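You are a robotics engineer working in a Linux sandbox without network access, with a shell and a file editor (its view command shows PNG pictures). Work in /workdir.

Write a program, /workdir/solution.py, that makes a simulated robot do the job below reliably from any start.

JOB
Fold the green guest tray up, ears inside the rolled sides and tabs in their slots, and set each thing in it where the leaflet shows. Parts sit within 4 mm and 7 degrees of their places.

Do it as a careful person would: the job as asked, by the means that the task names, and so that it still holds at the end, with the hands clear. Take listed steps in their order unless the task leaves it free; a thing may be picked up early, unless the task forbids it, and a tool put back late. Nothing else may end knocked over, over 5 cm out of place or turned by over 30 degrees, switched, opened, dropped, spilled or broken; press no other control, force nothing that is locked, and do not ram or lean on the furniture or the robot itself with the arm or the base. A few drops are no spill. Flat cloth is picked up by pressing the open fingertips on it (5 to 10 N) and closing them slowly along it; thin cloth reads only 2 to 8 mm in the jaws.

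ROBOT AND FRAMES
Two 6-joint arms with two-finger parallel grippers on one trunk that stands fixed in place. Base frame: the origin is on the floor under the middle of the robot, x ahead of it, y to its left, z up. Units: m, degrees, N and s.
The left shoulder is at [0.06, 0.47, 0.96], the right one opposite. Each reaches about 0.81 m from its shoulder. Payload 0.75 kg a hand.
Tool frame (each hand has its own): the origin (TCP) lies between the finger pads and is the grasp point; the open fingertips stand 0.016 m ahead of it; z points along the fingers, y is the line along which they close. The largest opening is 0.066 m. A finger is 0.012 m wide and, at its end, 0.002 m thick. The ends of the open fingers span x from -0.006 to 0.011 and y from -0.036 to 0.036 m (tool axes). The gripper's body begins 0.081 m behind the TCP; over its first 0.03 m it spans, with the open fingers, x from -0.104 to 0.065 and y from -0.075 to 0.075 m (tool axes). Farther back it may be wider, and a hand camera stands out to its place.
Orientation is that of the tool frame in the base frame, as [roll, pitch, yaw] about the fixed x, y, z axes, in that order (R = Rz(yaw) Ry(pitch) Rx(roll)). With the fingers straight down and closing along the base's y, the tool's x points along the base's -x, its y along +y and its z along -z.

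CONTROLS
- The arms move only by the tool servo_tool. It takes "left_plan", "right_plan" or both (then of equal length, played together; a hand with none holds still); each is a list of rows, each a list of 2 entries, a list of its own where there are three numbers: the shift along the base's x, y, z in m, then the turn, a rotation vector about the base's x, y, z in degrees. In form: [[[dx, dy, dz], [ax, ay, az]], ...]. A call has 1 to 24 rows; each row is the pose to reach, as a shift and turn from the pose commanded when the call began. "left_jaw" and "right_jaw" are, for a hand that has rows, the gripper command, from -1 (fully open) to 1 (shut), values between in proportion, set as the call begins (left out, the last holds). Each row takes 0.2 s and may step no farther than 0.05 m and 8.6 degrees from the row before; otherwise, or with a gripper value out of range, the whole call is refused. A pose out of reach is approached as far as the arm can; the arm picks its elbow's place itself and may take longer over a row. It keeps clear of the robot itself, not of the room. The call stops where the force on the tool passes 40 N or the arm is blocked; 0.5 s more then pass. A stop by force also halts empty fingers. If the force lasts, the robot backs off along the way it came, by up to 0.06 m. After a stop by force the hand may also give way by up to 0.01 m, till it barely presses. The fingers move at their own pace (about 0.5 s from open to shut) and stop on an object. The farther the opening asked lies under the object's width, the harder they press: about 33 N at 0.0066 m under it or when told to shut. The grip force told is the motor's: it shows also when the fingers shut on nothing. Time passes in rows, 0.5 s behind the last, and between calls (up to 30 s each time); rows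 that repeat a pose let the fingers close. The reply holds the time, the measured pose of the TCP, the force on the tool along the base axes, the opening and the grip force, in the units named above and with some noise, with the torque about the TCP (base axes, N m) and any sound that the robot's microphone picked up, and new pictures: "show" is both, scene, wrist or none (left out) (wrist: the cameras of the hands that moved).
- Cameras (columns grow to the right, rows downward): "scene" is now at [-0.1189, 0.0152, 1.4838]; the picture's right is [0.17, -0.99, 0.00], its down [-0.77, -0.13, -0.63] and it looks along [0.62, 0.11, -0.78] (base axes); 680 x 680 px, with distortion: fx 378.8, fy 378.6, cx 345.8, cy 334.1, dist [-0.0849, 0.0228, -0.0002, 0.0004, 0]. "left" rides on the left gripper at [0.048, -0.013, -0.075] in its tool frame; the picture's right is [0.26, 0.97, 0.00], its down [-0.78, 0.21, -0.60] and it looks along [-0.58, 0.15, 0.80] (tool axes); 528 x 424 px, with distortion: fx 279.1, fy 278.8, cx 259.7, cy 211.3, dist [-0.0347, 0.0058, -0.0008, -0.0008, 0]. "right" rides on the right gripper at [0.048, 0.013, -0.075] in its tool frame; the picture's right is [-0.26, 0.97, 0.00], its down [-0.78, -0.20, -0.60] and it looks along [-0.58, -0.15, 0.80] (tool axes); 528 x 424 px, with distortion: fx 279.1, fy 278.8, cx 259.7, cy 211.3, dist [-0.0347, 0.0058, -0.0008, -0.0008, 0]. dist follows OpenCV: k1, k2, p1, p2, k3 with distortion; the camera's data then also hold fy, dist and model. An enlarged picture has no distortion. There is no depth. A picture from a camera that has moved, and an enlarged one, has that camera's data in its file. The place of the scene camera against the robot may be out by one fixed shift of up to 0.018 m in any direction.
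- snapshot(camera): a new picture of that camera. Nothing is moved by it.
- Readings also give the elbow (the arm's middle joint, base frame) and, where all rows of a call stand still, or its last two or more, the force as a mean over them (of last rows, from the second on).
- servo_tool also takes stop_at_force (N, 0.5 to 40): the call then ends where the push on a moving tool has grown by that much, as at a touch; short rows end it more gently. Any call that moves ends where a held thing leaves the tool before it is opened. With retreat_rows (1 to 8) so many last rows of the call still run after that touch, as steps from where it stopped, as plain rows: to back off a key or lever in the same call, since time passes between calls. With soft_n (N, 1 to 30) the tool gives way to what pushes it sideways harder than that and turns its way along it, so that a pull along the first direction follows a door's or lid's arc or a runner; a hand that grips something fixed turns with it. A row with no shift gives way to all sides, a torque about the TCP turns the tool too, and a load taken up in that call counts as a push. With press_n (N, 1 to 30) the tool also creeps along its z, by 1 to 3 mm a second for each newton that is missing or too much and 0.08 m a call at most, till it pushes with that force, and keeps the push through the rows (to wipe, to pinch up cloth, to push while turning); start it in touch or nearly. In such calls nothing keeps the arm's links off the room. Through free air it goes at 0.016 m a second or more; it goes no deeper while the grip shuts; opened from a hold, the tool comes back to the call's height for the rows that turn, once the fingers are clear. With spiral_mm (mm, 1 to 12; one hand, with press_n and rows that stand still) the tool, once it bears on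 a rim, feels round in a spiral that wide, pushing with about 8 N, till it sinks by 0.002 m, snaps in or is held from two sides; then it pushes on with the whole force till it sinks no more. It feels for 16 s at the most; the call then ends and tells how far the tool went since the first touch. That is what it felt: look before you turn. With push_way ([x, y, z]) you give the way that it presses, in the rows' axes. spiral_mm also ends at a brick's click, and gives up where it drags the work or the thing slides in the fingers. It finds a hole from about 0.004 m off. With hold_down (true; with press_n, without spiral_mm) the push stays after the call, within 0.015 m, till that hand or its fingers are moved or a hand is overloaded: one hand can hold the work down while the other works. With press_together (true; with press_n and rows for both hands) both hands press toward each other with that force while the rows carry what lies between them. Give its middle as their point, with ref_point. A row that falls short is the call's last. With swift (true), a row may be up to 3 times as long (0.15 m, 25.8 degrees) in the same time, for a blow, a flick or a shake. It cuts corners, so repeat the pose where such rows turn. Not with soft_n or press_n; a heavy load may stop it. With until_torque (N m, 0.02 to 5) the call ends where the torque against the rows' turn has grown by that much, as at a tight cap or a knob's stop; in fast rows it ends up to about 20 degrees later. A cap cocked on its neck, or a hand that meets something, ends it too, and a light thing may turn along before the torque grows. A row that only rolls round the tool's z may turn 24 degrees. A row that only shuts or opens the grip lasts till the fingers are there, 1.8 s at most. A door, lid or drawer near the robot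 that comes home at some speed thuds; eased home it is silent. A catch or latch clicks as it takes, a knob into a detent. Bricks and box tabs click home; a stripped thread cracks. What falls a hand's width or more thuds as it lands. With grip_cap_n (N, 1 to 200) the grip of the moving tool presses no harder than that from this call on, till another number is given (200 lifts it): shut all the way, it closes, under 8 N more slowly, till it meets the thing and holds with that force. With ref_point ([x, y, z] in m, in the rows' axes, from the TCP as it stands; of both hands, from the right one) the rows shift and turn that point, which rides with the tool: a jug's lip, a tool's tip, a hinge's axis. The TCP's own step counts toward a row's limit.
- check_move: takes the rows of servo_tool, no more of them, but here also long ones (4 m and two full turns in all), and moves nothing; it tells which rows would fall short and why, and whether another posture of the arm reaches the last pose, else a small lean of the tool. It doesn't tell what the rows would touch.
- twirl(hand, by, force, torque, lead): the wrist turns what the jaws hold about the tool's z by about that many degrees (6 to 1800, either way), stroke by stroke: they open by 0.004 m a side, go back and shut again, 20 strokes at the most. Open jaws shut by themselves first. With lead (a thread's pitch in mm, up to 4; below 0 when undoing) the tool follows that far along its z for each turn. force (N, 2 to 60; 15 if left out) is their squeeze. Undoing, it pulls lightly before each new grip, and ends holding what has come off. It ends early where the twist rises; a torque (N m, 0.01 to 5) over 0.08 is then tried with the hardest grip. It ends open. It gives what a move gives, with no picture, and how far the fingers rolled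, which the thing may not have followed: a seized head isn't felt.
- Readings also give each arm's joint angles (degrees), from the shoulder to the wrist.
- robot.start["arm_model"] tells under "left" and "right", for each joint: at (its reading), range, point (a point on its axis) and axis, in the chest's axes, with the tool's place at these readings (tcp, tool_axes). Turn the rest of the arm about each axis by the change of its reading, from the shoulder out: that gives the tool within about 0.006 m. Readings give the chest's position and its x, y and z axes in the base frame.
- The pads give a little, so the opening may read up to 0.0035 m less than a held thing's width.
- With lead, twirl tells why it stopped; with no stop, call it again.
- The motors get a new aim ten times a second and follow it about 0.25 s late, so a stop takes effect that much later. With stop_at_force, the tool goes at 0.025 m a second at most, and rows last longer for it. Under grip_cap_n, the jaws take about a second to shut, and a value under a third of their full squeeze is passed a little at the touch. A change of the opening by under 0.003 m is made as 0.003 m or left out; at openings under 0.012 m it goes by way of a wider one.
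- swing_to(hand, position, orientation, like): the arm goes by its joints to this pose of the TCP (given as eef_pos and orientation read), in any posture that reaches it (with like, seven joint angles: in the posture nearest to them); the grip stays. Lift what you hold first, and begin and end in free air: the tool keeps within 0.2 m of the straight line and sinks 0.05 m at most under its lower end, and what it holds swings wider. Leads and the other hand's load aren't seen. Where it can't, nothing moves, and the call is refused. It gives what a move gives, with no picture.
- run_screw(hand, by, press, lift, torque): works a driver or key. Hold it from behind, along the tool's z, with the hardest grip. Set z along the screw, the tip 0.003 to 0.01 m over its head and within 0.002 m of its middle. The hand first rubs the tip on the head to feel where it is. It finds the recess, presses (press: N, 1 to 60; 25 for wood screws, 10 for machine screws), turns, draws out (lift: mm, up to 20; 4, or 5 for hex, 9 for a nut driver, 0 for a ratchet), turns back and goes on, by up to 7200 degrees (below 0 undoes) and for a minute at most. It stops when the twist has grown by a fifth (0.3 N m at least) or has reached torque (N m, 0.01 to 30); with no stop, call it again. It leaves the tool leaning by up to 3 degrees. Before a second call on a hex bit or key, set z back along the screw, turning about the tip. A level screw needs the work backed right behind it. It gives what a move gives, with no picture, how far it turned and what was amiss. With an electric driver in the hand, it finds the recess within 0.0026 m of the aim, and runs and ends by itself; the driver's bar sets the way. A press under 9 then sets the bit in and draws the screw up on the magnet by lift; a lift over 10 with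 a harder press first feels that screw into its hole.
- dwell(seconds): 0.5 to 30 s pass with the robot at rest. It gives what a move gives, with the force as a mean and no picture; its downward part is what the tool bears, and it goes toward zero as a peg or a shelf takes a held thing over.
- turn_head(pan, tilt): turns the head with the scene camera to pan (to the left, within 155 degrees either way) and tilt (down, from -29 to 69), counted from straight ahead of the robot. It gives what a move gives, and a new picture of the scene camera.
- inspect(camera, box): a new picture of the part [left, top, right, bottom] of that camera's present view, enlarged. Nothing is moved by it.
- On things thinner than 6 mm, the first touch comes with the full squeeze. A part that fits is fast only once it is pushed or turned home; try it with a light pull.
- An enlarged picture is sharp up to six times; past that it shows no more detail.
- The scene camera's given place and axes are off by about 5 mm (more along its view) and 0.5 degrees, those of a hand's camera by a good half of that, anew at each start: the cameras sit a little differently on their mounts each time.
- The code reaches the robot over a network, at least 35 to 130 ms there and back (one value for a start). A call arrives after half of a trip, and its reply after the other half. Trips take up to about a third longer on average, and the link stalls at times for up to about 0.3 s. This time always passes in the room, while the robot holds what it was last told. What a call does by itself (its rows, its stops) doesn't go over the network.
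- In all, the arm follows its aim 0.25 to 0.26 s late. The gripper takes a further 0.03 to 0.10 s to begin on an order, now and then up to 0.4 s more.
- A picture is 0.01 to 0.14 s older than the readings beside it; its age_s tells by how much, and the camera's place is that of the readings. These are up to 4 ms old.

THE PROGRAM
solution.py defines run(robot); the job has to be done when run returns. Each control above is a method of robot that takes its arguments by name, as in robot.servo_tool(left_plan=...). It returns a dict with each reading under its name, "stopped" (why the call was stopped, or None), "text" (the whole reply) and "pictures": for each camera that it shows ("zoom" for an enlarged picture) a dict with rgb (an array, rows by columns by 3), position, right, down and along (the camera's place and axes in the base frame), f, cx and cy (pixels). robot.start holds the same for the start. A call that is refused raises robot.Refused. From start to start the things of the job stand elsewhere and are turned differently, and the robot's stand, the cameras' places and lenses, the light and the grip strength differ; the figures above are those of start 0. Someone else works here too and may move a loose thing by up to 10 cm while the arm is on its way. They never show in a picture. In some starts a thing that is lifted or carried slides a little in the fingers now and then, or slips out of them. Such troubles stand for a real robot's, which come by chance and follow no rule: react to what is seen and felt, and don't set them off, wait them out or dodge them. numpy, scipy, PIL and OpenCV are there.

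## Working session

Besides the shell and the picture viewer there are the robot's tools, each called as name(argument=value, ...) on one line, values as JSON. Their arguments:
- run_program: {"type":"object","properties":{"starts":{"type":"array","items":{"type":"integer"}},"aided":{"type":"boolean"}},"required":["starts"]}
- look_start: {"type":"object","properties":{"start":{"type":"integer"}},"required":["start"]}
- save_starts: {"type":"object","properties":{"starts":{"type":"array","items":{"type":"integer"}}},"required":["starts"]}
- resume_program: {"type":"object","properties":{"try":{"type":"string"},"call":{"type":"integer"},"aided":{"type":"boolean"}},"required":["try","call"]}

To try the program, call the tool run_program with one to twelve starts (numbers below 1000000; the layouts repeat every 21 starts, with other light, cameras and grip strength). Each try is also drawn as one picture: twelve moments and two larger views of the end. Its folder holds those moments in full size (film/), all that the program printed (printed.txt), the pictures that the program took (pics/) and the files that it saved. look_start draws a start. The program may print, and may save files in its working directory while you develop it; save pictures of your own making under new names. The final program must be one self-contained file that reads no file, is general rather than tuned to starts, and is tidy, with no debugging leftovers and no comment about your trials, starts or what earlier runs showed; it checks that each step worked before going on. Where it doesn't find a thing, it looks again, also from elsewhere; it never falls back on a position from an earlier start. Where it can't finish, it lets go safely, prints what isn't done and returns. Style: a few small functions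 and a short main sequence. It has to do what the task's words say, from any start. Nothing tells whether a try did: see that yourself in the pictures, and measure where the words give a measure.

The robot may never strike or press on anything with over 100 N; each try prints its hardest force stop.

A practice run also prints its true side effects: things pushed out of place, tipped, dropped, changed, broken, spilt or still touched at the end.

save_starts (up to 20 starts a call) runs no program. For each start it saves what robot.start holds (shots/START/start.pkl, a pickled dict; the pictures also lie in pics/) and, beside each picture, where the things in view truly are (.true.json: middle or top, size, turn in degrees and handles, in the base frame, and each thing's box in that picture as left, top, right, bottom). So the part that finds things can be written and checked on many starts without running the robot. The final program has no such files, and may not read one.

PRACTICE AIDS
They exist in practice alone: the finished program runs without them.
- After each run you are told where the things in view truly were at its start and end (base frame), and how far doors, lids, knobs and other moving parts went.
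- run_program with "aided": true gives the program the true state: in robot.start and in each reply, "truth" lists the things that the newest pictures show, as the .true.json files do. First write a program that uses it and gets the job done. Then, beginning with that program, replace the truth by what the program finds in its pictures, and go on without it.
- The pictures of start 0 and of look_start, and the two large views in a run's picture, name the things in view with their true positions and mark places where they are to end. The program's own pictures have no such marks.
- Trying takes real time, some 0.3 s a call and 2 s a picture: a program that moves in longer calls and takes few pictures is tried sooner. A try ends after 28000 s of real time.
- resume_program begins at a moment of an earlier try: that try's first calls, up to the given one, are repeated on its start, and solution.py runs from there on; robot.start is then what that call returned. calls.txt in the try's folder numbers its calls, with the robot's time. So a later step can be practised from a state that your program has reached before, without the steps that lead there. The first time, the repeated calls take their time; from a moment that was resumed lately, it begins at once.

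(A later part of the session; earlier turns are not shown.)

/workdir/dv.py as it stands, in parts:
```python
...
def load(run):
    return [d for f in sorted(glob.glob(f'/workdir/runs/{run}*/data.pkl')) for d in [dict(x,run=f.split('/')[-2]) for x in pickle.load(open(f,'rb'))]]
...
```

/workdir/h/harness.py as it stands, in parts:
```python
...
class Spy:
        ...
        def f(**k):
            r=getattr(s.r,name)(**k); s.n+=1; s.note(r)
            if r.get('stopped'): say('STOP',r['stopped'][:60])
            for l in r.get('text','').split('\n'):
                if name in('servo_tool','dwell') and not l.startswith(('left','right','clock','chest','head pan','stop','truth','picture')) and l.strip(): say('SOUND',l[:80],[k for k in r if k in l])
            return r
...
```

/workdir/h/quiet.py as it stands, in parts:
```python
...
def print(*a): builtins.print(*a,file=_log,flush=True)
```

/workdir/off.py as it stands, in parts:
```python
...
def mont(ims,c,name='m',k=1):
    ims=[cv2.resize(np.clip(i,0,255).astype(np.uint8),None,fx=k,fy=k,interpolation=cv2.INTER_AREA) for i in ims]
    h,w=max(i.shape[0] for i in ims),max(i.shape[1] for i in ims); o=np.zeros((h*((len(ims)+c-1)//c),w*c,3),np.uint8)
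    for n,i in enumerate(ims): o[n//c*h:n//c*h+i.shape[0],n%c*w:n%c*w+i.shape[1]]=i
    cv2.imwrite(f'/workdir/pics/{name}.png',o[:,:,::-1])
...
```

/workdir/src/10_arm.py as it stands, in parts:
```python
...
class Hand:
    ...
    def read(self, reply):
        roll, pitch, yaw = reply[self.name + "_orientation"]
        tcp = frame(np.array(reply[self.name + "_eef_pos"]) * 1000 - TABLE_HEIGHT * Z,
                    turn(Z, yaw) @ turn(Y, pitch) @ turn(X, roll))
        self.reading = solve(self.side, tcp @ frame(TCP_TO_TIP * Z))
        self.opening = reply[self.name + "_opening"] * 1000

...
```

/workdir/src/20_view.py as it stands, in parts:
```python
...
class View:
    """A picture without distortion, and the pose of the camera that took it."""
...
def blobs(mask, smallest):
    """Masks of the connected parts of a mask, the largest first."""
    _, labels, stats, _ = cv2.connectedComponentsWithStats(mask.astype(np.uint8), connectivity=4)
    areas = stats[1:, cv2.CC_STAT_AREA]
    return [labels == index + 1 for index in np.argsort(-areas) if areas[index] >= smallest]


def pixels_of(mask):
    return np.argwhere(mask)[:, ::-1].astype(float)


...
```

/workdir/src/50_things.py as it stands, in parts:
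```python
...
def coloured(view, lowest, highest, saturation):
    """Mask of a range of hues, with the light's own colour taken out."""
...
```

run_program(starts=[11,13,1,4,7,9,15,18], aided=true)

```text
start 11: the program ran to its end; ended at 538 s after 183 calls; force stops 0; side effects: none; picture: runs/067_start11/film.png
truly, at the start (base frame, m): green guest tray middle [0.39, 0.067, 0.741], turned -80.0 degrees; mouthwash middle [0.413, -0.161, 0.776], turned 72.0 degrees; hand lotion middle [0.563, 0.372, 0.776], turned -59.0 degrees; guest soap middle [0.344, 0.371, 0.751], turned 20.0 degrees; cotton pad box middle [0.311, -0.146, 0.752], turned 128.0 degrees; lip balm tin middle [0.476, 0.365, 0.75], turned -70.0 degrees; green guest tray left inner wall middle [0.361, 0.237, 0.741], turned to -0.0 degrees (shut 90.0, open 0.0); green guest tray left wall top middle [0.365, 0.215, 0.741], turned to -0.0 degrees (shut 90.0, open 0.0); green guest tray left outer wall middle [0.369, 0.192, 0.741], turned to 0.0 degrees (shut 90.0, open 0.0); green guest tray left front ear middle [0.294, 0.179, 0.741], turned to -0.0 degrees (shut 90.0, open 0.0); green guest tray left back ear middle [0.443, 0.205, 0.741], turned to 0.0 degrees (shut 90.0, open 0.0); green guest tray right front ear middle [0.337, -0.072, 0.741], turned to 0.0 degrees (shut 90.0, open 0.0); green guest tray front wall middle [0.314, 0.053, 0.741], turned to -0.0 degrees (shut 90.0, open 0.0); guest tray leaflet middle [0.577, 0.096, 0.888], turned -88.0 degrees; green guest tray right outer wall middle [0.412, -0.059, 0.741], turned to 0.0 degrees (shut 90.0, open 0.0); green guest tray right wall top middle [0.416, -0.082, 0.741], turned to -0.0 degrees (shut 90.0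, open 0.0)
truly, at the end (base frame, m): green guest tray middle [0.343, 0.084, 0.741], turned -82.0 degrees; mouthwash middle [0.46, -0.169, 0.776], turned 162.0 degrees; hand lotion middle [0.563, 0.372, 0.776], turned -59.0 degrees; guest soap middle [0.344, 0.371, 0.751], turned 20.0 degrees; cotton pad box middle [0.301, -0.148, 0.752], turned 90.0 degrees; lip balm tin middle [0.476, 0.365, 0.75], turned -70.0 degrees; small trim ring middle [0.322, 0.469, 0.754], turned -90.0 degrees; small flush button middle [0.322, 0.542, 0.761], turned -90.0 degrees; cover plate middle [0.446, 0.531, 0.767], turned -90.0 degrees; large flush button middle [0.322, 0.615, 0.761], turned -90.0 degrees; green guest tray left inner wall middle [0.32, 0.256, 0.741], turned to -0.0 degrees (shut 90.0, open 0.0); green guest tray left wall top middle [0.323, 0.233, 0.741], turned to -0.0 degrees (shut 90.0, open 0.0); green guest tray left outer wall middle [0.326, 0.21, 0.741], turned to 0.0 degrees (shut 90.0, open 0.0); green guest tray left back ear middle [0.401, 0.221, 0.741], turned to 0.0 degrees (shut 90.0, open 0.0); green guest tray left front ear middle [0.251, 0.2, 0.741], turned to 0.0 degrees (shut 90.0, open 0.0); flush plate leaflet middle [0.584, 0.695, 0.897], turned -90.0 degrees
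truly, parts that move: green guest tray left inner wall turns from 90 (shut) to 0 (open) degrees: -0 at the start, -0 to -0 on the way, -0 at the end; green guest tray left wall top turns from 90 (shut) to 0 (open) degrees: -0 at the start, -0 to -0 on the way, -0 at the end; green guest tray left outer wall turns from 90 (shut) to 0 (open) degrees: 0 at the start, 0 to 0.1 on the way, 0 at the end; green guest tray left front ear turns from 90 (shut) to 0 (open) degrees: -0 at the start, -0 to -0 on the way, 0 at the end; green guest tray left back ear turns from 90 (shut) to 0 (open) degrees: 0 at the start, 0 to 0 on the way, 0 at the end; green guest tray right front ear turns from 90 (shut) to 0 (open) degrees: 0 at the start, 0 to 0 on the way, 0 at the end; green guest tray front wall turns from 90 (shut) to 0 (open) degrees: -0 at the start, -0 to 0.1 on the way, 0.1 at the end; green guest tray right outer wall turns from 90 (shut) to 0 (open) degrees: 0 at the start, 0 to 0 on the way, 0 at the end

start 13: the program ran to its end; ended at 1071 s after 372 calls; force stops 0; side effects: none; picture: runs/067_start13/film.png
truly, at the start (base frame, m): green guest tray middle [0.446, 0.026, 0.741], turned 92.0 degrees; mouthwash middle [0.43, -0.191, 0.776], turned -98.0 degrees; hand lotion middle [0.634, 0.318, 0.776], turned -48.0 degrees; guest soap middle [0.378, 0.306, 0.751], turned -73.0 degrees; cotton pad box middle [0.346, -0.195, 0.752], turned -174.0 degrees; lip balm tin middle [0.456, 0.304, 0.75], turned -111.0 degrees; green guest tray left back ear middle [0.374, -0.104, 0.741], turned to 0.0 degrees (shut 90.0, open 0.0); green guest tray right back ear middle [0.366, 0.151, 0.741], turned to 0.0 degrees (shut 90.0, open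 0.0); green guest tray left outer wall middle [0.45, -0.101, 0.741], turned to 0.0 degrees (shut 90.0, open 0.0); green guest tray right inner wall middle [0.44, 0.199, 0.741], turned to -0.0 degrees (shut 90.0, open 0.0); green guest tray left wall top middle [0.451, -0.124, 0.741], turned to -0.0 degrees (shut 90.0, open 0.0); green guest tray right wall top middle [0.441, 0.176, 0.741], turned to -0.0 degrees (shut 90.0, open 0.0); green guest tray back wall middle [0.369, 0.023, 0.741], turned to -0.0 degrees (shut 90.0, open 0.0); green guest tray left inner wall middle [0.451, -0.147, 0.741], turned to -0.0 degrees (shut 90.0, open 0.0); green guest tray right outer wall middle [0.442, 0.153, 0.741], turned to 0.0 degrees (shut 90.0, open 0.0); green guest tray right front ear middle [0.517, 0.156, 0.741], turned to 0.0 degrees (shut 90.0, open 0.0)
truly, at the end (base frame, m): green guest tray middle [0.385, 0.039, 0.741], turned 90.0 degrees; mouthwash middle [0.51, -0.191, 0.776], turned -8.0 degrees; hand lotion middle [0.634, 0.318, 0.776], turned -48.0 degrees; guest soap middle [0.378, 0.306, 0.751], turned -73.0 degrees; cotton pad box middle [0.346, -0.195, 0.752], turned -174.0 degrees; lip balm tin middle [0.456, 0.304, 0.75], turned -111.0 degrees; small flush button middle [0.372, 0.492, 0.761], turned -90.0 degrees; small trim ring middle [0.372, 0.419, 0.754], turned -90.0 degrees; large flush button middle [0.372, 0.565, 0.761], turned -90.0 degrees; cover plate middle [0.496, 0.481, 0.767], turned -90.0 degrees; green guest tray right inner wall middle [0.385, 0.212, 0.741], turned to -0.0 degrees (shut 90.0, open 0.0); green guest tray right wall top middle [0.385, 0.189, 0.741], turned to -0.0 degrees (shut 90.0, open 0.0); green guest tray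 right back ear middle [0.326, 0.167, 0.76], turned to -0.8 degrees (shut 90.0, open 0.0); green guest tray right outer wall middle [0.385, 0.166, 0.741], turned to 0.4 degrees (shut 90.0, open 0.0); back plate middle [0.472, 0.715, 0.769], turned -90.0 degrees; flush plate leaflet middle [0.634, 0.645, 0.897], turned -90.0 degrees
truly, parts that move: green guest tray left back ear turns from 90 (shut) to 0 (open) degrees: 0 at the start, -3.4 to 0 on the way, -0.8 at the end; green guest tray right back ear turns from 90 (shut) to 0 (open) degrees: 0 at the start, -3.4 to 0 on the way, -0.8 at the end; green guest tray left outer wall turns from 90 (shut) to 0 (open) degrees: 0 at the start, 0 to 0.8 on the way, 0.2 at the end; green guest tray right inner wall turns from 90 (shut) to 0 (open) degrees: -0 at the start, -0 to -0 on the way, -0 at the end; green guest tray left wall top turns from 90 (shut) to 0 (open) degrees: -0 at the start, -0 to -0 on the way, -0 at the end; green guest tray right wall top turns from 90 (shut) to 0 (open) degrees: -0 at the start, -0 to -0 on the way, -0 at the end; green guest tray back wall turns from 90 (shut) to 0 (open) degrees: -0 at the start, -0 to 138.9 on the way, 81.4 at the end; green guest tray left inner wall turns from 90 (shut) to 0 (open) degrees: -0 at the start, -0 to -0 on the way, -0 at the end

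start 1: the program ran to its end; ended at 555 s after 210 calls; force stops 0; side effects: none; picture: runs/067_start1/film.png
truly, at the start (base frame, m): green guest tray middle [0.485, 0.152, 0.741], turned -77.0 degrees; mouthwash middle [0.588, -0.129, 0.776], turned -104.0 degrees; hand lotion middle [0.577, 0.352, 0.776], turned -33.0 degrees; guest soap middle [0.398, 0.375, 0.751], turned 139.0 degrees; cotton pad box middle [0.467, -0.155, 0.752], turned -108.0 degrees; lip balm tin middle [0.487, 0.361, 0.751], turned -159.0 degrees; green guest tray left inner wall middle [0.444, 0.32, 0.741], turned to -0.0 degrees (shut 90.0, open 0.0); green guest tray left wall top middle [0.45, 0.298, 0.741], turned to -0.0 degrees (shut 90.0, open 0.0); green guest tray left outer wall middle [0.455, 0.275, 0.741], turned to -0.0 degrees (shut 90.0, open 0.0); green guest tray left front ear middle [0.382, 0.258, 0.741], turned to -0.0 degrees (shut 90.0, open 0.0); green guest tray left back ear middle [0.529, 0.293, 0.741], turned to 0.0 degrees (shut 90.0, open 0.0); small trim ring middle [0.422, 0.469, 0.754], turned -90.0 degrees; green guest tray right front ear middle [0.441, 0.011, 0.741], turned to -0.0 degrees (shut 90.0, open 0.0); green guest tray front wall middle [0.41, 0.134, 0.741], turned to -0.0 degrees (shut 90.0, open 0.0); green guest tray back wall middle [0.56, 0.17, 0.741], turned to -0.0 degrees (shut 90.0, open 0.0); green guest tray right inner wall middle [0.525, -0.017, 0.741], turned to -0.0 degrees (shut 90.0, open 0.0)
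truly, at the end (base frame, m): green guest tray middle [0.448, 0.06, 0.741], turned -76.0 degrees; mouthwash middle [0.588, -0.129, 0.776], turned -104.0 degrees; hand lotion middle [0.577, 0.352, 0.776], turned -33.0 degrees; guest soap middle [0.398, 0.375, 0.751], turned 139.0 degrees; cotton pad box middle [0.509, -0.16, 0.752], turned -91.0 degrees; lip balm tin middle [0.491, 0.391, 0.75], turned -129.0 degrees; small trim ring middle [0.422, 0.469, 0.754], turned -90.0 degrees; small flush button middle [0.422, 0.542, 0.761], turned -90.0 degrees; large flush button middle [0.422, 0.615, 0.761], turned -90.0 degrees; cover plate middle [0.546, 0.531, 0.767], turned -90.0 degrees; green guest tray left inner wall middle [0.407, 0.228, 0.741], turned to -0.0 degrees (shut 90.0, open 0.0); green guest tray left wall top middle [0.413, 0.206, 0.741], turned to -0.0 degrees (shut 90.0, open 0.0); green guest tray left outer wall middle [0.418, 0.183, 0.741], turned to 0.2 degrees (shut 90.0, open 0.0); green guest tray left front ear middle [0.345, 0.166, 0.741], turned to 0.0 degrees (shut 90.0, open 0.0); green guest tray left back ear middle [0.491, 0.201, 0.741], turned to 0.4 degrees (shut 90.0, open 0.0); back plate middle [0.522, 0.765, 0.769], turned -90.0 degrees
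truly, parts that move: green guest tray left inner wall turns from 90 (shut) to 0 (open) degrees: -0 at the start, -0 to -0 on the way, -0 at the end; green guest tray left wall top turns from 90 (shut) to 0 (open) degrees: -0 at the start, -0 to -0 on the way, -0 at the end; green guest tray left outer wall turns from 90 (shut) to 0 (open) degrees: -0 at the start, -0 to 0.2 on the way, 0.2 at the end; green guest tray left front ear turns from 90 (shut) to 0 (open) degrees: -0 at the start, -0 to -0 on the way, 0 at the end; green guest tray left back ear turns from 90 (shut) to 0 (open) degrees: 0 at the start, 0 to 0.4 on the way, 0.4 at the end; green guest tray right front ear turns from 90 (shut) to 0 (open) degrees: -0 at the start, -0 to -0 on the way, 0 at the end; green guest tray front wall turns from 90 (shut) to 0 (open) degrees: -0 at the start, -0 to -0 on the way, 0 at the end; green guest tray back wall turns from 90 (shut) to 0 (open) degrees: -0 at the start, -0 to 0.3 on the way, 0.3 at the end

start 4: the program ran to its end; ended at 539 s after 187 calls; force stops 0; side effects: none; picture: runs/067_start4/film.png
truly, at the start (base frame, m): green guest tray middle [0.442, 0.091, 0.741], turned -104.0 degrees; mouthwash middle [0.473, -0.148, 0.776], turned -122.0 degrees; hand lotion middle [0.62, 0.346, 0.776], turned 85.0 degrees; guest soap middle [0.356, 0.34, 0.751], turned -107.0 degrees; cotton pad box middle [0.382, -0.145, 0.752], turned -36.0 degrees; lip balm tin middle [0.473, 0.372, 0.75], turned -105.0 degrees; green guest tray right front ear middle [0.338, -0.014, 0.741], turned to 0.0 degrees (shut 90.0, open 0.0); green guest tray left inner wall middle [0.485, 0.259, 0.741], turned to -0.0 degrees (shut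 90.0, open 0.0); green guest tray right wall top middle [0.405, -0.055, 0.741], turned to -0.0 degrees (shut 90.0, open 0.0); green guest tray right inner wall middle [0.399, -0.077, 0.741], turned to -0.0 degrees (shut 90.0, open 0.0); green guest tray right outer wall middle [0.411, -0.032, 0.741], turned to 0.0 degrees (shut 90.0, open 0.0); green guest tray left wall top middle [0.48, 0.236, 0.741], turned to -0.0 degrees (shut 90.0, open 0.0); cover plate middle [0.496, 0.531, 0.767], turned -90.0 degrees; green guest tray left outer wall middle [0.474, 0.214, 0.741], turned to 0.0 degrees (shut 90.0, open 0.0); small trim ring middle [0.372, 0.469, 0.754], turned -90.0 degrees; green guest tray left front ear middle [0.401, 0.233, 0.741], turned to -0.0 degrees (shut 90.0, open 0.0)
truly, at the end (base frame, m): green guest tray middle [0.39, 0.079, 0.741], turned -101.0 degrees; mouthwash middle [0.5, -0.155, 0.776], turned -32.0 degrees; hand lotion middle [0.62, 0.346, 0.776], turned 85.0 degrees; guest soap middle [0.356, 0.34, 0.751], turned -107.0 degrees; cotton pad box middle [0.38, -0.154, 0.752], turned -89.0 degrees; lip balm tin middle [0.473, 0.372, 0.75], turned -105.0 degrees; small trim ring middle [0.372, 0.469, 0.754], turned -90.0 degrees; small flush button middle [0.372, 0.542, 0.761], turned -90.0 degrees; large flush button middle [0.372, 0.615, 0.761], turned -90.0 degrees; cover plate middle [0.496, 0.531, 0.767], turned -90.0 degrees; green guest tray left inner wall middle [0.425, 0.249, 0.741], turned to -0.0 degrees (shut 90.0, open 0.0); green guest tray left front ear middle [0.341, 0.219, 0.741], turned to 0.0 degrees (shut 90.0, open 0.0); green guest tray left wall top middle [0.42, 0.226, 0.741], turned to -0.0 degrees (shut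 90.0, open 0.0); green guest tray left outer wall middle [0.415, 0.203, 0.741], turned to 0.0 degrees (shut 90.0, open 0.0); green guest tray left back ear middle [0.49, 0.189, 0.741], turned to 0.0 degrees (shut 90.0, open 0.0); flush plate leaflet middle [0.634, 0.695, 0.897], turned -90.0 degrees
truly, parts that move: green guest tray right front ear turns from 90 (shut) to 0 (open) degrees: 0 at the start, 0 to 0 on the way, 0 at the end; green guest tray left inner wall turns from 90 (shut) to 0 (open) degrees: -0 at the start, -0 to -0 on the way, -0 at the end; green guest tray right wall top turns from 90 (shut) to 0 (open) degrees: -0 at the start, -0 to -0 on the way, 0 at the end; green guest tray right inner wall turns from 90 (shut) to 0 (open) degrees: -0 at the start, -0 to -0 on the way, -0 at the end; green guest tray right outer wall turns from 90 (shut) to 0 (open) degrees: 0 at the start, 0 to 0 on the way, 0 at the end; green guest tray left wall top turns from 90 (shut) to 0 (open) degrees: -0 at the start, -0 to -0 on the way, -0 at the end; green guest tray left outer wall turns from 90 (shut) to 0 (open) degrees: 0 at the start, 0 to 0 on the way, 0 at the end; green guest tray left front ear turns from 90 (shut) to 0 (open) degrees: -0 at the start, -0 to -0 on the way, 0 at the end

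start 7: the program ran to its end; ended at 494 s after 172 calls; force stops 0; side effects: none; picture: runs/067_start7/film.png
truly, at the start (base frame, m): green guest tray middle [0.452, -0.073, 0.741], turned -106.0 degrees; mouthwash middle [0.544, -0.305, 0.776], turned -22.0 degrees; hand lotion middle [0.639, 0.179, 0.776], turned 81.0 degrees; guest soap middle [0.445, 0.155, 0.751], turned 37.0 degrees; cotton pad box middle [0.453, -0.351, 0.752], turned 129.0 degrees; lip balm tin middle [0.541, 0.172, 0.75], turned -62.0 degrees; green guest tray right front ear middle [0.345, -0.175, 0.741], turned to 0.0 degrees (shut 90.0, open 0.0); green guest tray right wall top middle [0.411, -0.218, 0.741], turned to -0.0 degrees (shut 90.0, open 0.0); green guest tray right outer wall middle [0.417, -0.195, 0.741], turned to 0.0 degrees (shut 90.0, open 0.0); green guest tray right inner wall middle [0.405, -0.24, 0.741], turned to -0.0 degrees (shut 90.0, open 0.0); green guest tray right back ear middle [0.49, -0.216, 0.741], turned to 0.0 degrees (shut 90.0, open 0.0); green guest tray front wall middle [0.378, -0.052, 0.741], turned to -0.0 degrees (shut 90.0, open 0.0); green guest tray back wall middle [0.526, -0.094, 0.741], turned to -0.0 degrees (shut 90.0, open 0.0); green guest tray left front ear middle [0.415, 0.07, 0.741], turned to -0.0 degrees (shut 90.0, open 0.0); guest tray leaflet middle [0.677, -0.1, 0.888], turned -92.0 degrees; green guest tray left outer wall middle [0.487, 0.049, 0.741], turned to 0.0 degrees (shut 90.0, open 0.0)
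truly, at the end (base frame, m): green guest tray middle [0.448, -0.053, 0.741], turned -106.0 degrees; mouthwash middle [0.544, -0.305, 0.776], turned -22.0 degrees; hand lotion middle [0.639, 0.179, 0.776], turned 81.0 degrees; guest soap middle [0.438, 0.183, 0.751], turned 90.0 degrees; cotton pad box middle [0.453, -0.351, 0.752], turned 129.0 degrees; lip balm tin middle [0.541, 0.172, 0.75], turned -62.0 degrees; large flush button middle [0.422, 0.415, 0.761], turned -90.0 degrees; small flush button middle [0.422, 0.342, 0.761], turned -90.0 degrees; small trim ring middle [0.422, 0.269, 0.754], turned -90.0 degrees; back plate middle [0.522, 0.565, 0.769], turned -90.0 degrees; cover plate middle [0.546, 0.331, 0.767], turned -90.0 degrees; green guest tray right inner wall middle [0.401, -0.22, 0.741], turned to -0.0 degrees (shut 90.0, open 0.0); flush plate board middle [0.552, 0.555, 0.749], turned -90.0 degrees; green guest tray right wall top middle [0.407, -0.198, 0.741], turned to -0.0 degrees (shut 90.0, open 0.0); green guest tray right outer wall middle [0.413, -0.176, 0.741], turned to 0.0 degrees (shut 90.0, open 0.0); flush plate leaflet middle [0.684, 0.495, 0.897], turned -90.0 degrees
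truly, parts that move: green guest tray right front ear turns from 90 (shut) to 0 (open) degrees: 0 at the start, 0 to 0 on the way, 0 at the end; green guest tray right wall top turns from 90 (shut) to 0 (open) degrees: -0 at the start, -0 to -0 on the way, -0 at the end; green guest tray right outer wall turns from 90 (shut) to 0 (open) degrees: 0 at the start, 0 to 0 on the way, 0 at the end; green guest tray right inner wall turns from 90 (shut) to 0 (open) degrees: -0 at the start, -0 to -0 on the way, -0 at the end; green guest tray right back ear turns from 90 (shut) to 0 (open) degrees: 0 at the start, 0 to 0.2 on the way, 0.2 at the end; green guest tray front wall turns from 90 (shut) to 0 (open) degrees: -0 at the start, -0 to 0.1 on the way, 0.1 at the end; green guest tray back wall turns from 90 (shut) to 0 (open) degrees: -0 at the start, -0 to 0.1 on the way, 0.1 at the end; green guest tray left front ear turns from 90 (shut) to 0 (open) degrees: -0 at the start, -0 to -0 on the way, -0 at the end

start 9: the program ran to its end; ended at 364 s after 148 calls; force stops 0; side effects: none; picture: runs/067_start9/film.png
truly, at the start (base frame, m): green guest tray middle [0.44, 0.057, 0.741], turned -100.0 degrees; mouthwash middle [0.344, -0.151, 0.776], turned -65.0 degrees; hand lotion middle [0.402, 0.296, 0.776], turned 113.0 degrees; guest soap middle [0.619, 0.327, 0.751], turned -55.0 degrees; cotton pad box middle [0.412, -0.194, 0.752], turned 180.0 degrees; lip balm tin middle [0.515, 0.322, 0.75], turned -91.0 degrees; green guest tray left inner wall middle [0.469, 0.228, 0.741], turned to -0.0 degrees (shut 90.0, open 0.0); green guest tray left wall top middle [0.465, 0.205, 0.741], turned to -0.0 degrees (shut 90.0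, open 0.0); green guest tray left front ear middle [0.387, 0.195, 0.741], turned to -0.0 degrees (shut 90.0, open 0.0); green guest tray left outer wall middle [0.461, 0.182, 0.741], turned to 0.0 degrees (shut 90.0, open 0.0); small trim ring middle [0.372, 0.419, 0.754], turned -90.0 degrees; green guest tray left back ear middle [0.536, 0.17, 0.741], turned to 0.0 degrees (shut 90.0, open 0.0); green guest tray right front ear middle [0.345, -0.056, 0.741], turned to 0.0 degrees (shut 90.0, open 0.0); cover plate middle [0.496, 0.481, 0.767], turned -90.0 degrees; small flush button middle [0.372, 0.492, 0.761], turned -90.0 degrees; guest tray leaflet middle [0.632, 0.055, 0.888], turned -90.0 degrees
truly, at the end (base frame, m): green guest tray middle [0.44, 0.057, 0.741], turned -100.0 degrees; mouthwash middle [0.344, -0.151, 0.776], turned -65.0 degrees; hand lotion middle [0.402, 0.296, 0.776], turned 113.0 degrees; guest soap middle [0.619, 0.327, 0.751], turned -55.0 degrees; cotton pad box middle [0.412, -0.194, 0.752], turned 180.0 degrees; lip balm tin middle [0.515, 0.322, 0.75], turned -91.0 degrees; small flush button middle [0.372, 0.492, 0.761], turned -90.0 degrees; small trim ring middle [0.372, 0.419, 0.754], turned -90.0 degrees; large flush button middle [0.372, 0.565, 0.761], turned -90.0 degrees; cover plate middle [0.496, 0.481, 0.767], turned -90.0 degrees; green guest tray left front ear middle [0.387, 0.195, 0.741], turned to -0.0 degrees (shut 90.0, open 0.0); green guest tray left inner wall middle [0.469, 0.228, 0.741], turned to -0.0 degrees (shut 90.0, open 0.0); green guest tray left wall top middle [0.465, 0.205, 0.741], turned to -0.0 degrees (shut 90.0, open 0.0); back plate middle [0.472, 0.715, 0.769], turned -90.0 degrees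; flush plate leaflet middle [0.634, 0.645, 0.897], turned -90.0 degrees; green guest tray left outer wall middle [0.461, 0.182, 0.741], turned to 0.0 degrees (shut 90.0, open 0.0)
truly, parts that move: green guest tray left inner wall turns from 90 (shut) to 0 (open) degrees: -0 at the start, -0 to -0 on the way, -0 at the end; green guest tray left wall top turns from 90 (shut) to 0 (open) degrees: -0 at the start, -0 to -0 on the way, -0 at the end; green guest tray left front ear turns from 90 (shut) to 0 (open) degrees: -0 at the start, -0 to -0 on the way, -0 at the end; green guest tray left outer wall turns from 90 (shut) to 0 (open) degrees: 0 at the start, 0 to 0 on the way, 0 at the end; green guest tray left back ear turns from 90 (shut) to 0 (open) degrees: 0 at the start, 0 to 0 on the way, 0 at the end; green guest tray right front ear turns from 90 (shut) to 0 (open) degrees: 0 at the start, 0 to 0 on the way, 0 at the end; green guest tray right wall top turns from 90 (shut) to 0 (open) degrees: -0 at the start, -0 to -0 on the way, -0 at the end; green guest tray right inner wall turns from 90 (shut) to 0 (open) degrees: -0 at the start, -0 to -0 on the way, -0 at the end

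start 15: the program ran to its end; ended at 433 s after 153 calls; force stops 0; side effects: none; picture: runs/067_start15/film.png
truly, at the start (base frame, m): green guest tray middle [0.431, -0.068, 0.741], turned -96.0 degrees; mouthwash middle [0.639, -0.29, 0.776], turned 143.0 degrees; hand lotion middle [0.468, 0.239, 0.776], turned 24.0 degrees; guest soap middle [0.389, 0.218, 0.751], turned -105.0 degrees; cotton pad box middle [0.362, -0.292, 0.752], turned 79.0 degrees; lip balm tin middle [0.608, 0.232, 0.75], turned -20.0 degrees; green guest tray right inner wall middle [0.412, -0.24, 0.741], turned to -0.0 degrees (shut 90.0, open 0.0); green guest tray right wall top middle [0.414, -0.217, 0.741], turned to -0.0 degrees (shut 90.0, open 0.0); green guest tray right outer wall middle [0.417, -0.194, 0.741], turned to 0.0 degrees (shut 90.0, open 0.0); green guest tray right back ear middle [0.492, -0.202, 0.741], turned to 0.0 degrees (shut 90.0, open 0.0); green guest tray right front ear middle [0.342, -0.186, 0.741], turned to 0.0 degrees (shut 90.0, open 0.0); green guest tray back wall middle [0.507, -0.076, 0.741], turned to -0.0 degrees (shut 90.0, open 0.0); green guest tray left front ear middle [0.37, 0.067, 0.741], turned to -0.0 degrees (shut 90.0, open 0.0); green guest tray front wall middle [0.354, -0.059, 0.741], turned to -0.0 degrees (shut 90.0, open 0.0); guest tray leaflet middle [0.635, -0.031, 0.888], turned -92.0 degrees; green guest tray left outer wall middle [0.445, 0.059, 0.741], turned to 0.0 degrees (shut 90.0, open 0.0)
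truly, at the end (base frame, m): green guest tray middle [0.391, -0.027, 0.741], turned -96.0 degrees; mouthwash middle [0.639, -0.29, 0.776], turned 143.0 degrees; hand lotion middle [0.468, 0.239, 0.776], turned 24.0 degrees; guest soap middle [0.389, 0.218, 0.751], turned -105.0 degrees; cotton pad box middle [0.362, -0.292, 0.752], turned 79.0 degrees; lip balm tin middle [0.608, 0.232, 0.75], turned -20.0 degrees; large flush button middle [0.372, 0.465, 0.761], turned -90.0 degrees; small flush button middle [0.372, 0.392, 0.761], turned -90.0 degrees; small trim ring middle [0.372, 0.319, 0.754], turned -90.0 degrees; cover plate middle [0.496, 0.381, 0.767], turned -90.0 degrees; back plate middle [0.472, 0.615, 0.769], turned -90.0 degrees; flush plate board middle [0.502, 0.605, 0.749], turned -90.0 degrees; flush plate leaflet middle [0.634, 0.545, 0.897], turned -90.0 degrees; green guest tray right inner wall middle [0.374, -0.199, 0.741], turned to -0.0 degrees (shut 90.0, open 0.0); green guest tray right wall top middle [0.376, -0.176, 0.741], turned to -0.0 degrees (shut 90.0, open 0.0); green guest tray right outer wall middle [0.378, -0.153, 0.741], turned to 0.1 degrees (shut 90.0, open 0.0)
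truly, parts that move: green guest tray right inner wall turns from 90 (shut) to 0 (open) degrees: -0 at the start, -0 to -0 on the way, -0 at the end; green guest tray right wall top turns from 90 (shut) to 0 (open) degrees: -0 at the start, -0 to -0 on the way, -0 at the end; green guest tray right outer wall turns from 90 (shut) to 0 (open) degrees: 0 at the start, 0 to 0.1 on the way, 0.1 at the end; green guest tray right back ear turns from 90 (shut) to 0 (open) degrees: 0 at the start, 0 to 0.3 on the way, 0.3 at the end; green guest tray right front ear turns from 90 (shut) to 0 (open) degrees: 0 at the start, 0 to 0.1 on the way, 0.1 at the end; green guest tray back wall turns from 90 (shut) to 0 (open) degrees: -0 at the start, -0 to 0.3 on the way, 0.3 at the end; green guest tray left front ear turns from 90 (shut) to 0 (open) degrees: -0 at the start, -0 to 0.1 on the way, 0.1 at the end; green guest tray front wall turns from 90 (shut) to 0 (open) degrees: -0 at the start, -0 to 0.1 on the way, 0.1 at the end

start 18: the program ran to its end; ended at 927 s after 329 calls; force stops 0; side effects: none; picture: runs/067_start18/film.png
truly, at the start (base frame, m): green guest tray middle [0.481, -0.022, 0.741], turned -91.0 degrees; mouthwash middle [0.465, -0.301, 0.776], turned -108.0 degrees; hand lotion middle [0.375, 0.244, 0.776], turned 14.0 degrees; guest soap middle [0.552, 0.215, 0.751], turned -70.0 degrees; cotton pad box middle [0.632, -0.303, 0.752], turned 19.0 degrees; lip balm tin middle [0.653, 0.235, 0.75], turned 98.0 degrees; green guest tray left front ear middle [0.407, 0.106, 0.741], turned to -0.0 degrees (shut 90.0, open 0.0); green guest tray left inner wall middle [0.483, 0.151, 0.741], turned to -0.0 degrees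 (shut 90.0, open 0.0); green guest tray left wall top middle [0.483, 0.128, 0.741], turned to -0.0 degrees (shut 90.0, open 0.0); green guest tray left outer wall middle [0.483, 0.105, 0.741], turned to 0.0 degrees (shut 90.0, open 0.0); small trim ring middle [0.422, 0.319, 0.754], turned -90.0 degrees; green guest tray right front ear middle [0.404, -0.149, 0.741], turned to 0.0 degrees (shut 90.0, open 0.0); green guest tray right inner wall middle [0.479, -0.195, 0.741], turned to -0.0 degrees (shut 90.0, open 0.0); green guest tray right wall top middle [0.48, -0.172, 0.741], turned to -0.0 degrees (shut 90.0, open 0.0); green guest tray front wall middle [0.404, -0.021, 0.741], turned to -0.0 degrees (shut 90.0, open 0.0); green guest tray right outer wall middle [0.48, -0.149, 0.741], turned to 0.0 degrees (shut 90.0, open 0.0)
truly, at the end (base frame, m): green guest tray middle [0.412, -0.024, 0.741], turned -87.0 degrees; mouthwash middle [0.465, -0.301, 0.776], turned -108.0 degrees; hand lotion middle [0.375, 0.244, 0.776], turned 14.0 degrees; guest soap middle [0.552, 0.215, 0.751], turned -70.0 degrees; cotton pad box middle [0.632, -0.303, 0.752], turned 19.0 degrees; lip balm tin middle [0.653, 0.235, 0.75], turned 98.0 degrees; large flush button middle [0.422, 0.465, 0.761], turned -90.0 degrees; small flush button middle [0.422, 0.392, 0.761], turned -90.0 degrees; small trim ring middle [0.422, 0.319, 0.754], turned -90.0 degrees; cover plate middle [0.546, 0.381, 0.767], turned -90.0 degrees; back plate middle [0.522, 0.615, 0.769], turned -90.0 degrees; green guest tray right inner wall middle [0.419, -0.197, 0.741], turned to -0.0 degrees (shut 90.0, open 0.0); flush plate board middle [0.552, 0.605, 0.749], turned -90.0 degrees; green guest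 tray right front ear middle [0.359, -0.154, 0.76], turned to -0.3 degrees (shut 90.0, open 0.0); green guest tray right wall top middle [0.418, -0.174, 0.741], turned to -0.1 degrees (shut 90.0, open 0.0); green guest tray left inner wall middle [0.404, 0.149, 0.741], turned to -0.0 degrees (shut 90.0, open 0.0)
truly, parts that move: green guest tray left front ear turns from 90 (shut) to 0 (open) degrees: -0 at the start, -12.4 to -0 on the way, -0.3 at the end; green guest tray left inner wall turns from 90 (shut) to 0 (open) degrees: -0 at the start, -0 to -0 on the way, -0 at the end; green guest tray left wall top turns from 90 (shut) to 0 (open) degrees: -0 at the start, -0 to -0 on the way, -0 at the end; green guest tray left outer wall turns from 90 (shut) to 0 (open) degrees: 0 at the start, 0 to 0.9 on the way, 0.3 at the end; green guest tray right front ear turns from 90 (shut) to 0 (open) degrees: 0 at the start, -12.4 to 0 on the way, -0.3 at the end; green guest tray right inner wall turns from 90 (shut) to 0 (open) degrees: -0 at the start, -0 to -0 on the way, -0 at the end; green guest tray right wall top turns from 90 (shut) to 0 (open) degrees: -0 at the start, -0.1 to -0 on the way, -0.1 at the end; green guest tray front wall turns from 90 (shut) to 0 (open) degrees: -0 at the start, -0 to 143.3 on the way, 83.1 at the end
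```

```bash
cd /workdir && for s in 11 13 9 18; do echo == $s; cut -c1-170 runs/067_start$s/log.txt | sed 's/ 0 0 0 0 0 0 0 0 0 0//' | head -48; done
```

```text
== 11
55|101 edge 255 board 428 right -167 place (367.1 90.0 0.0) leaflet (527.0 101.1 1.7)
59|136   look (394.9 68.3 10.1) sh [0.93] sc 0.53 0.61 0.61 0.72 0.82 0 0 p1 11s err (0.0 0.0 -0.0)
59|136 > carry mouthwash (465.1 -166.6 90.0)
62|158   thing check 0.73 right corr [ 0. -0.] err [0.3 0.9]
82|206   look (394.9 68.3 10.1) sh [0.93] sc 0.54 0.60 0.60 0.72 0.82 0 0 p1 13s err (-0.0 -0.0 -0.0)
82|206 > carry cotton pad box (305.1 -146.6 90.0)
84|225   thing check 0.70 right corr [ 0.9 -0.2] err [0.7 0.1]
98|254   look (394.9 68.3 10.1) sh [0.93] sc 0.54 0.60 0.57 0.72 0.82 0 0 p1 12s err (-0.0 0.0 -0.0)
98|254 > slide 
111|290   look (361.8 78.0 10.2) sh [0.93] sc 0.55 0.62 0.60 0.70 0.82 0 0 p1 14s err (-0.1 -0.1 0.1)
111|290 > slide 
122|324   look (352.2 80.9 9.7) sh [0.92] sc 0.54 0.61 0.60 0.72 0.82 0 0 p1 15s err (0.2 -0.3 0.5)
122|324 > slide 
133|360   look (349.9 83.6 9.0) sh [0.93] sc 0.54 0.60 0.57 0.72 0.82 0 0 p1 15s err (0.0 0.5 -0.1)
133|360 > slide 
145|397   look (349.5 83.9 8.9) sh [0.93] sc 0.54 0.60 0.62 0.73 0.82 0 0 p1 14s err (-0.4 -0.2 -0.3)
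145|397 > slide 
154|429   look (348.4 84.7 8.6) sh [0.93] sc 0.53 0.61 0.59 0.71 0.82 0 0 p1 15s err (-0.4 0.6 0.4)
154|429 > slide 
163|463   look (347.7 85.5 8.2) sh [0.92] sc 0.54 0.60 0.62 0.71 0.82 0 0 p1 14s err (-0.1 0.4 0.1)
163|463 > slide 
173|497   look (347.4 85.9 8.1) sh [0.92] sc 0.55 0.60 0.56 0.73 0.82 0 0 p1 14s err (-0.5 -0.2 -0.0)
173|497 > slide 
183|530   look (347.7 85.5 8.1) sh [0.93] sc 0.54 0.61 0.56 0.71 0.82 0 0 p1 14s err (-0.1 0.4 -0.1)
183|530 end
== 13
56|105 edge 298 board 377 right -202 place (385.0 40.0 0.0) leaflet (564.6 22.9 1.7)
60|141   look (443.8 25.6 2.0) sh [0.94] sc 0.52 0.61 0.68 0.79 0.78 0 0 p1 11s err (0.0 -0.0 0.0)
60|141 > carry mouthwash (508.0 -192.4 90.0)
63|163   thing check 0.70 right corr [0.5 0. ] err [1.2 0.2]
86|214   look (443.8 25.6 2.0) sh [0.94] sc 0.56 0.62 0.69 0.80 0.78 0 0 p1 12s err (0.0 -0.0 0.0)
86|214 > slide 
98|251   look (406.5 31.7 2.9) sh [0.94] sc 0.54 0.62 0.71 0.79 0.77 0 0 p1 14s err (-0.3 0.1 -0.0)
98|251 > slide 
111|290   look (395.6 34.4 3.2) sh [0.93] sc 0.54 0.63 0.70 0.79 0.78 0 0 p1 11s err (-0.2 -0.2 0.2)
111|290 > slide 
122|323   look (390.6 36.8 3.2) sh [0.93] sc 0.53 0.62 0.69 0.81 0.78 0 0 p1 14s err (-0.3 0.2 0.2)
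122|323 > slide 
134|360   look (389.3 38.0 3.0) sh [0.94] sc 0.54 0.63 0.67 0.77 0.78 0 0 p1 14s err (-0.5 0.4 0.1)
134|360 > slide 
146|397   look (388.8 38.5 2.9) sh [0.93] sc 0.53 0.62 0.67 0.77 0.78 0 0 4 0 0 0 0 0 0 0 0 0 p1 15s err (-0.1 -0.2 -0.1)
146|397 > fold_wall -1 
170|472   look (398.1 35.5 -1.8) sh [0.97] sc 0.54 0.63 0.69 0.79 0.78 81 0 p1 15s err (0.3 -0.2 0.3)
170|472 > shift 
189|518   look (385.5 39.8 -0.3) sh [0.97] sc 0.55 0.62 0.69 0.78 0.78 81 0 -2 -1 0 0 0 0 0 0 0 0 p-1 15s err (-0.4 0.1 -0.3)
189|518 > crease_back_wall 
221|604   look (386.0 37.4 -0.4) sh [0.96] sc 0.55 0.62 0.69 0.80 0.78 81 52 -2 -1 12 8 0 0 0 1 0 0 p1 14s err (0.2 -0.2 -0.3) TRUE 81 23 -1 -1 1 0 1 -0 -0 1 0 0
221|604 > fold_wall 1 
223|625   tray check 0.63 corr (-2.8 1.7 0.2) err (-2.6 1.5 -0.1)
230|638   tray check failed 0.22
Setback: the tray is not where it was
237|653   look (383.6 35.8 -0.4) sh [0.96] sc 0.54 0.63 0.68 0.77 0.78 81 52 -2 -1 12 8 0 0 0 1 0 0 p1 13s err (-0.2 0.1 -0.4) TRUE 81 23 -1 -1 0 0 0 -0 -0 0 0 -0
237|653 > fold_wall 1 
243|682   tray check 0.25 corr (0.0 0.0 0.0) err (-2.5 1.2 -0.2)
261|724   look (383.4 35.3 -0.4) sh [0.96] sc 0.55 0.62 0.68 0.77 0.78 81 52 -2 -1 12 8 0 0 0 1 0 0 p1 14s err (-0.4 -0.4 -0.3) TRUE 81 23 -1 -1 0 0 0 -0 -0 0 -0 -0
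261|724 > fold_wall 1 
267|753   tray check failed 0.28
Setback: the tray is not where it was
274|768   look (380.6 33.2 -0.4) sh [0.96] sc 0.54 0.63 0.70 0.77 0.77 81 52 -2 -1 12 8 0 0 0 1 0 0 p-1 10s err (-0.2 -0.4 -0.4) TRUE 81 23 -1 -1 0 0 0 -0 -0 0 -0 -0
274|768 > fold_wall 1 
280|794   tray check 0.25 corr (0.0 0.0 0.0) err (-2.2 1.2 -0.2)
296|833   look (380.5 32.8 -0.4) sh [0.96] sc 0.54 0.63 0.70 0.80 0.77 81 52 -2 -1 12 8 0 0 0 1 0 0 p-1 10s err (-0.3 0.1 -0.4) TRUE 81 23 -1 -1 0 0 0 -0 -0 0 -0 -0
296|833 > fold_wall 1 
303|860   tray check failed 0.24
Setback: the tray is not where it was
310|874   look (378.2 30.8 -0.5) sh [0.96] sc 0.54 0.62 0.66 0.77 0.77 81 52 -2 -1 12 8 0 0 0 1 0 0 p-1 11s err (-0.6 0.1 0.6) TRUE 81 23 -1 -1 0 0 0 -0 -0 0 -0 -0
310|874 > fold_wall 1 
317|903   tray check 0.24 corr (0.0 0.0 -0.0) err (-3.1 0.5 0.7)
330|940   look (378.2 30.4 -0.5) sh [0.96] sc 0.56 0.63 0.70 0.80 0.77 81 52 -2 -1 12 8 0 0 0 1 0 0 p-1 13s err (-0.6 -0.3 0.6) TRUE 81 23 -1 -1 0 0 0 -0 -0 0 -0 -0
330|940 > fold_wall 1 
336|969   tray check failed 0.60
Setback: the tray is not where it was
343|983   look (374.7 27.7 -0.3) sh [0.96] sc 0.52 0.62 0.67 0.80 0.77 81 52 -2 -1 12 8 0 0 0 1 0 0 p-1 14s err (-0.1 -0.0 -0.3) TRUE 81 24 -1 -1 0 0 0 -0 -0 0 -0 -0
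343|983 > shift 
== 9
Setback: the leaflet does not show
Setback: the leaflet does not show
Setback: the leaflet does not show
Not done: folding and filling the tray (the tries are used up).
148|337 end
== 18
58|103 edge 356 board 275 right -314 place (422.0 -30.0 0.0) leaflet (631.1 -32.4 2.6)
62|140   look (487.8 -24.3 -1.2) sh [0.94] sc 0.57 0.61 0.73 0.81 0.87 0 0 p1 11s err (0.0 0.0 -0.0)
62|140 > slide 
76|177   look (455.9 -22.7 -1.6) sh [0.94] sc 0.58 0.60 0.73 0.81 0.87 0 0 p1 12s err (-0.8 0.5 -0.4)
76|177 > slide 
79|196   tray check 0.84 corr (0.6 3.5 0.1) err (-0.2 4.1 -0.3)
90|215   look (448.4 -26.3 -1.5) sh [0.94] sc 0.59 0.61 0.72 0.81 0.87 0 0 p1 13s err (-0.3 -0.1 -0.3)
90|215 > slide 
104|254   look (446.2 -29.4 -1.2) sh [0.94] sc 0.58 0.59 0.72 0.81 0.86 0 0 p1 12s err (-0.6 0.7 0.0)
104|254 > fold_wall -1 
114|286   tray check 0.72 corr (-0.6 5.4 -0.1) err (-2.0 3.8 -0.1)
131|328   look (451.5 -24.8 1.1) sh [0.87] sc 0.59 0.59 0.73 0.81 0.87 84 0 -1 -1 0 0 0 0 0 0 0 0 p-1 13s err (-0.2 0.4 -0.7)
131|328 > shift 
133|346   tray check 0.92 corr (-0.4 3.3 0.0) err (-0.5 3.8 -0.7)
145|366   look (423.1 -29.8 -0.1) sh [0.87] sc 0.59 0.59 0.73 0.81 0.87 83 0 -1 -1 0 0 0 0 0 0 0 0 p-1 15s err (-0.7 0.3 0.2)
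145|366 > crease_back_wall 
167|441   look (424.8 -29.7 -0.7) sh [0.87] sc 0.59 0.59 0.73 0.81 0.87 83 56 -1 -1 8 8 1 0 0 1 0 0 p-1 15s err (-0.9 0.4 -0.5) TRUE 82 23 -0 -0 0 0 1 -0 -0 0 -0 -0
167|441 > fold_wall 1 
176|475   tray check failed 0.36
Setback: the tray is not where it was
183|490   look (421.2 -27.2 -0.5) sh [0.87] sc 0.59 0.59 0.73 0.81 0.87 83 56 -1 -1 8 8 1 0 0 1 0 0 p-1 15s err (-1.6 0.9 -0.3) TRUE 82 23 -0 -0 0 0 0 -0 -0 0 -0 -0
183|490 > fold_wall 1 
189|522   tray check 0.35 corr (0.0 0.0 0.0) err (-2.1 1.0 -0.2)
203|559   look (421.2 -26.6 -0.5) sh [0.87] sc 0.59 0.59 0.72 0.81 0.87 83 56 -1 -1 8 8 1 0 0 1 0 0 p-1 15s err (-1.5 0.5 -0.3) TRUE 82 23 -0 -0 0 0 0 -0 -0 0 -0 -0
203|559 > fold_wall 1 
212|593   tray check failed 0.36
Setback: the tray is not where it was
219|607   look (417.7 -24.0 -0.3) sh [0.86] sc 0.59 0.59 0.73 0.81 0.87 83 55 -1 -1 8 8 1 0 0 1 0 0 p-1 14s err (-1.1 0.1 -0.1) TRUE 82 23 -0 -0 0 0 0 -0 -0 0 -0 -0
219|607 > fold_wall 1 
227|640   tray check 0.36 corr (0.0 0.0 0.0) err (-1.6 1.5 0.0)
242|678   look (418.0 -23.5 -0.3) sh [0.86] sc 0.59 0.58 0.73 0.81 0.87 83 55 -1 -1 8 8 1 0 0 1 0 0 p-1 14s err (-1.8 0.5 -0.1) TRUE 82 23 -0 -0 0 0 0 -0 -0 0 -0 -0
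242|678 > fold_wall 1 
244|698   tray check 0.94 corr (-0.9 1.9 0.2) err (-2.6 2.5 0.1)
251|711   tray check failed 0.37
Setback: the tray is not where it was
258|726   look (414.7 -21.7 -0.1) sh [0.87] sc 0.59 0.59 0.73 0.81 0.87 83 55 -1 -1 8 8 1 0 0 1 0 0 p-1 15s err (-1.1 0.4 0.1) TRUE 82 24 -0 -0 0 0 0 -0 -0 1 -0 -0
258|726 > fold_wall 1 
267|759   tray check 0.36 corr (0.0 0.0 0.0) err (-1.6 0.7 0.2)
283|798   look (415.0 -21.2 -0.1) sh [0.86] sc 0.60 0.59 0.73 0.81 0.87 83 55 -1 -1 8 8 1 0 0 1 0 0 p-1 10s err (-0.8 0.9 0.1) TRUE 82 24 -0 -0 0 0 0 -0 -0 0 -0 -0
283|798 > fold_wall 1 
290|825   tray check failed 0.36
Setback: the tray is not where it was
297|839   look (411.3 -18.4 -0.0) sh [0.87] sc 0.60 0.59 0.73 0.81 0.87 83 54 -1 -1 8 8 1 0 0 1 0 0 p-1 10s err (-1.5 0.7 -0.8) TRUE 82 24 -0 -0 0 0 0 -0 -0 0 -0 -0
297|839 > shift 
299|854   tray check 0.68 corr (-2.7 2.4 2.3) err (-4.1 3.1 1.5)
315|878   look (421.5 -27.7 2.0) sh [0.87] sc 0.59 0.59 0.73 0.81 0.87 84 54 -1 -1 8 8 1 0 0 1 0 0 p-1 13s err (-1.2 0.4 -0.8) TRUE 83 24 -0 -0 0 0 0 -0 -0 0 -0 -0
315|878 > fold_wall 1 
322|908   tray check failed 0.35
```

```bash
cd /workdir && ls runs/067_start9/pics | head -30 | tr '\n' ' '; cat > t45.py <<'EOF'
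exec(open('dv.py').read())
import json
from PIL import Image
ims=[]
for s in (9,18):
    fs=sorted(glob.glob(f'runs/067_start{s}/pics/*zoom*.png')); f=fs[1]; j=json.load(open(f[:-4]+'.json')); j['rgb']=np.array(Image.open(f).convert('RGB'))
    v=View(j); m=coloured(v,95,180,0.25); ims+=[v.rgb,np.dstack([m]*3)*255.]
    print([(b.sum(),pixels_of(b).mean(0)) for b in blobs(m,300)])
mont(ims,4,k=0.7)
EOF
python3 t45.py
```

```text
000_left.json 000_left.png 000_right.json 000_right.png 000_scene.json 000_scene.png 004_scene.json 004_scene.png 005_scene.json 005_scene.png 006_zoom.json 006_zoom.png 012_left.json 012_left.png 015_left.json 015_left.png 017_left.json 017_left.png 021_left.json 021_left.png 024_left.json 024_left.png 026_left.json 026_left.png 032_left.json 032_left.png 035_left.json 035_left.png 045_right.json 045_right.png [(np.int64(31699), array([346.27, 363.58])), (np.int64(2416), array([231.04, 130.47])), (np.int64(1174), array([429.23, 250.11])), (np.int64(683), array([332.27, 249.61])), (np.int64(426), array([483.  , 253.06]))]
[(np.int64(30910), array([340.29, 364.86])), (np.int64(2679), array([235.82, 130.66])), (np.int64(1407), array([426.55, 247.07])), (np.int64(1245), array([343.34, 251.08])), (np.int64(508), array([479.19, 247.81]))]
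```

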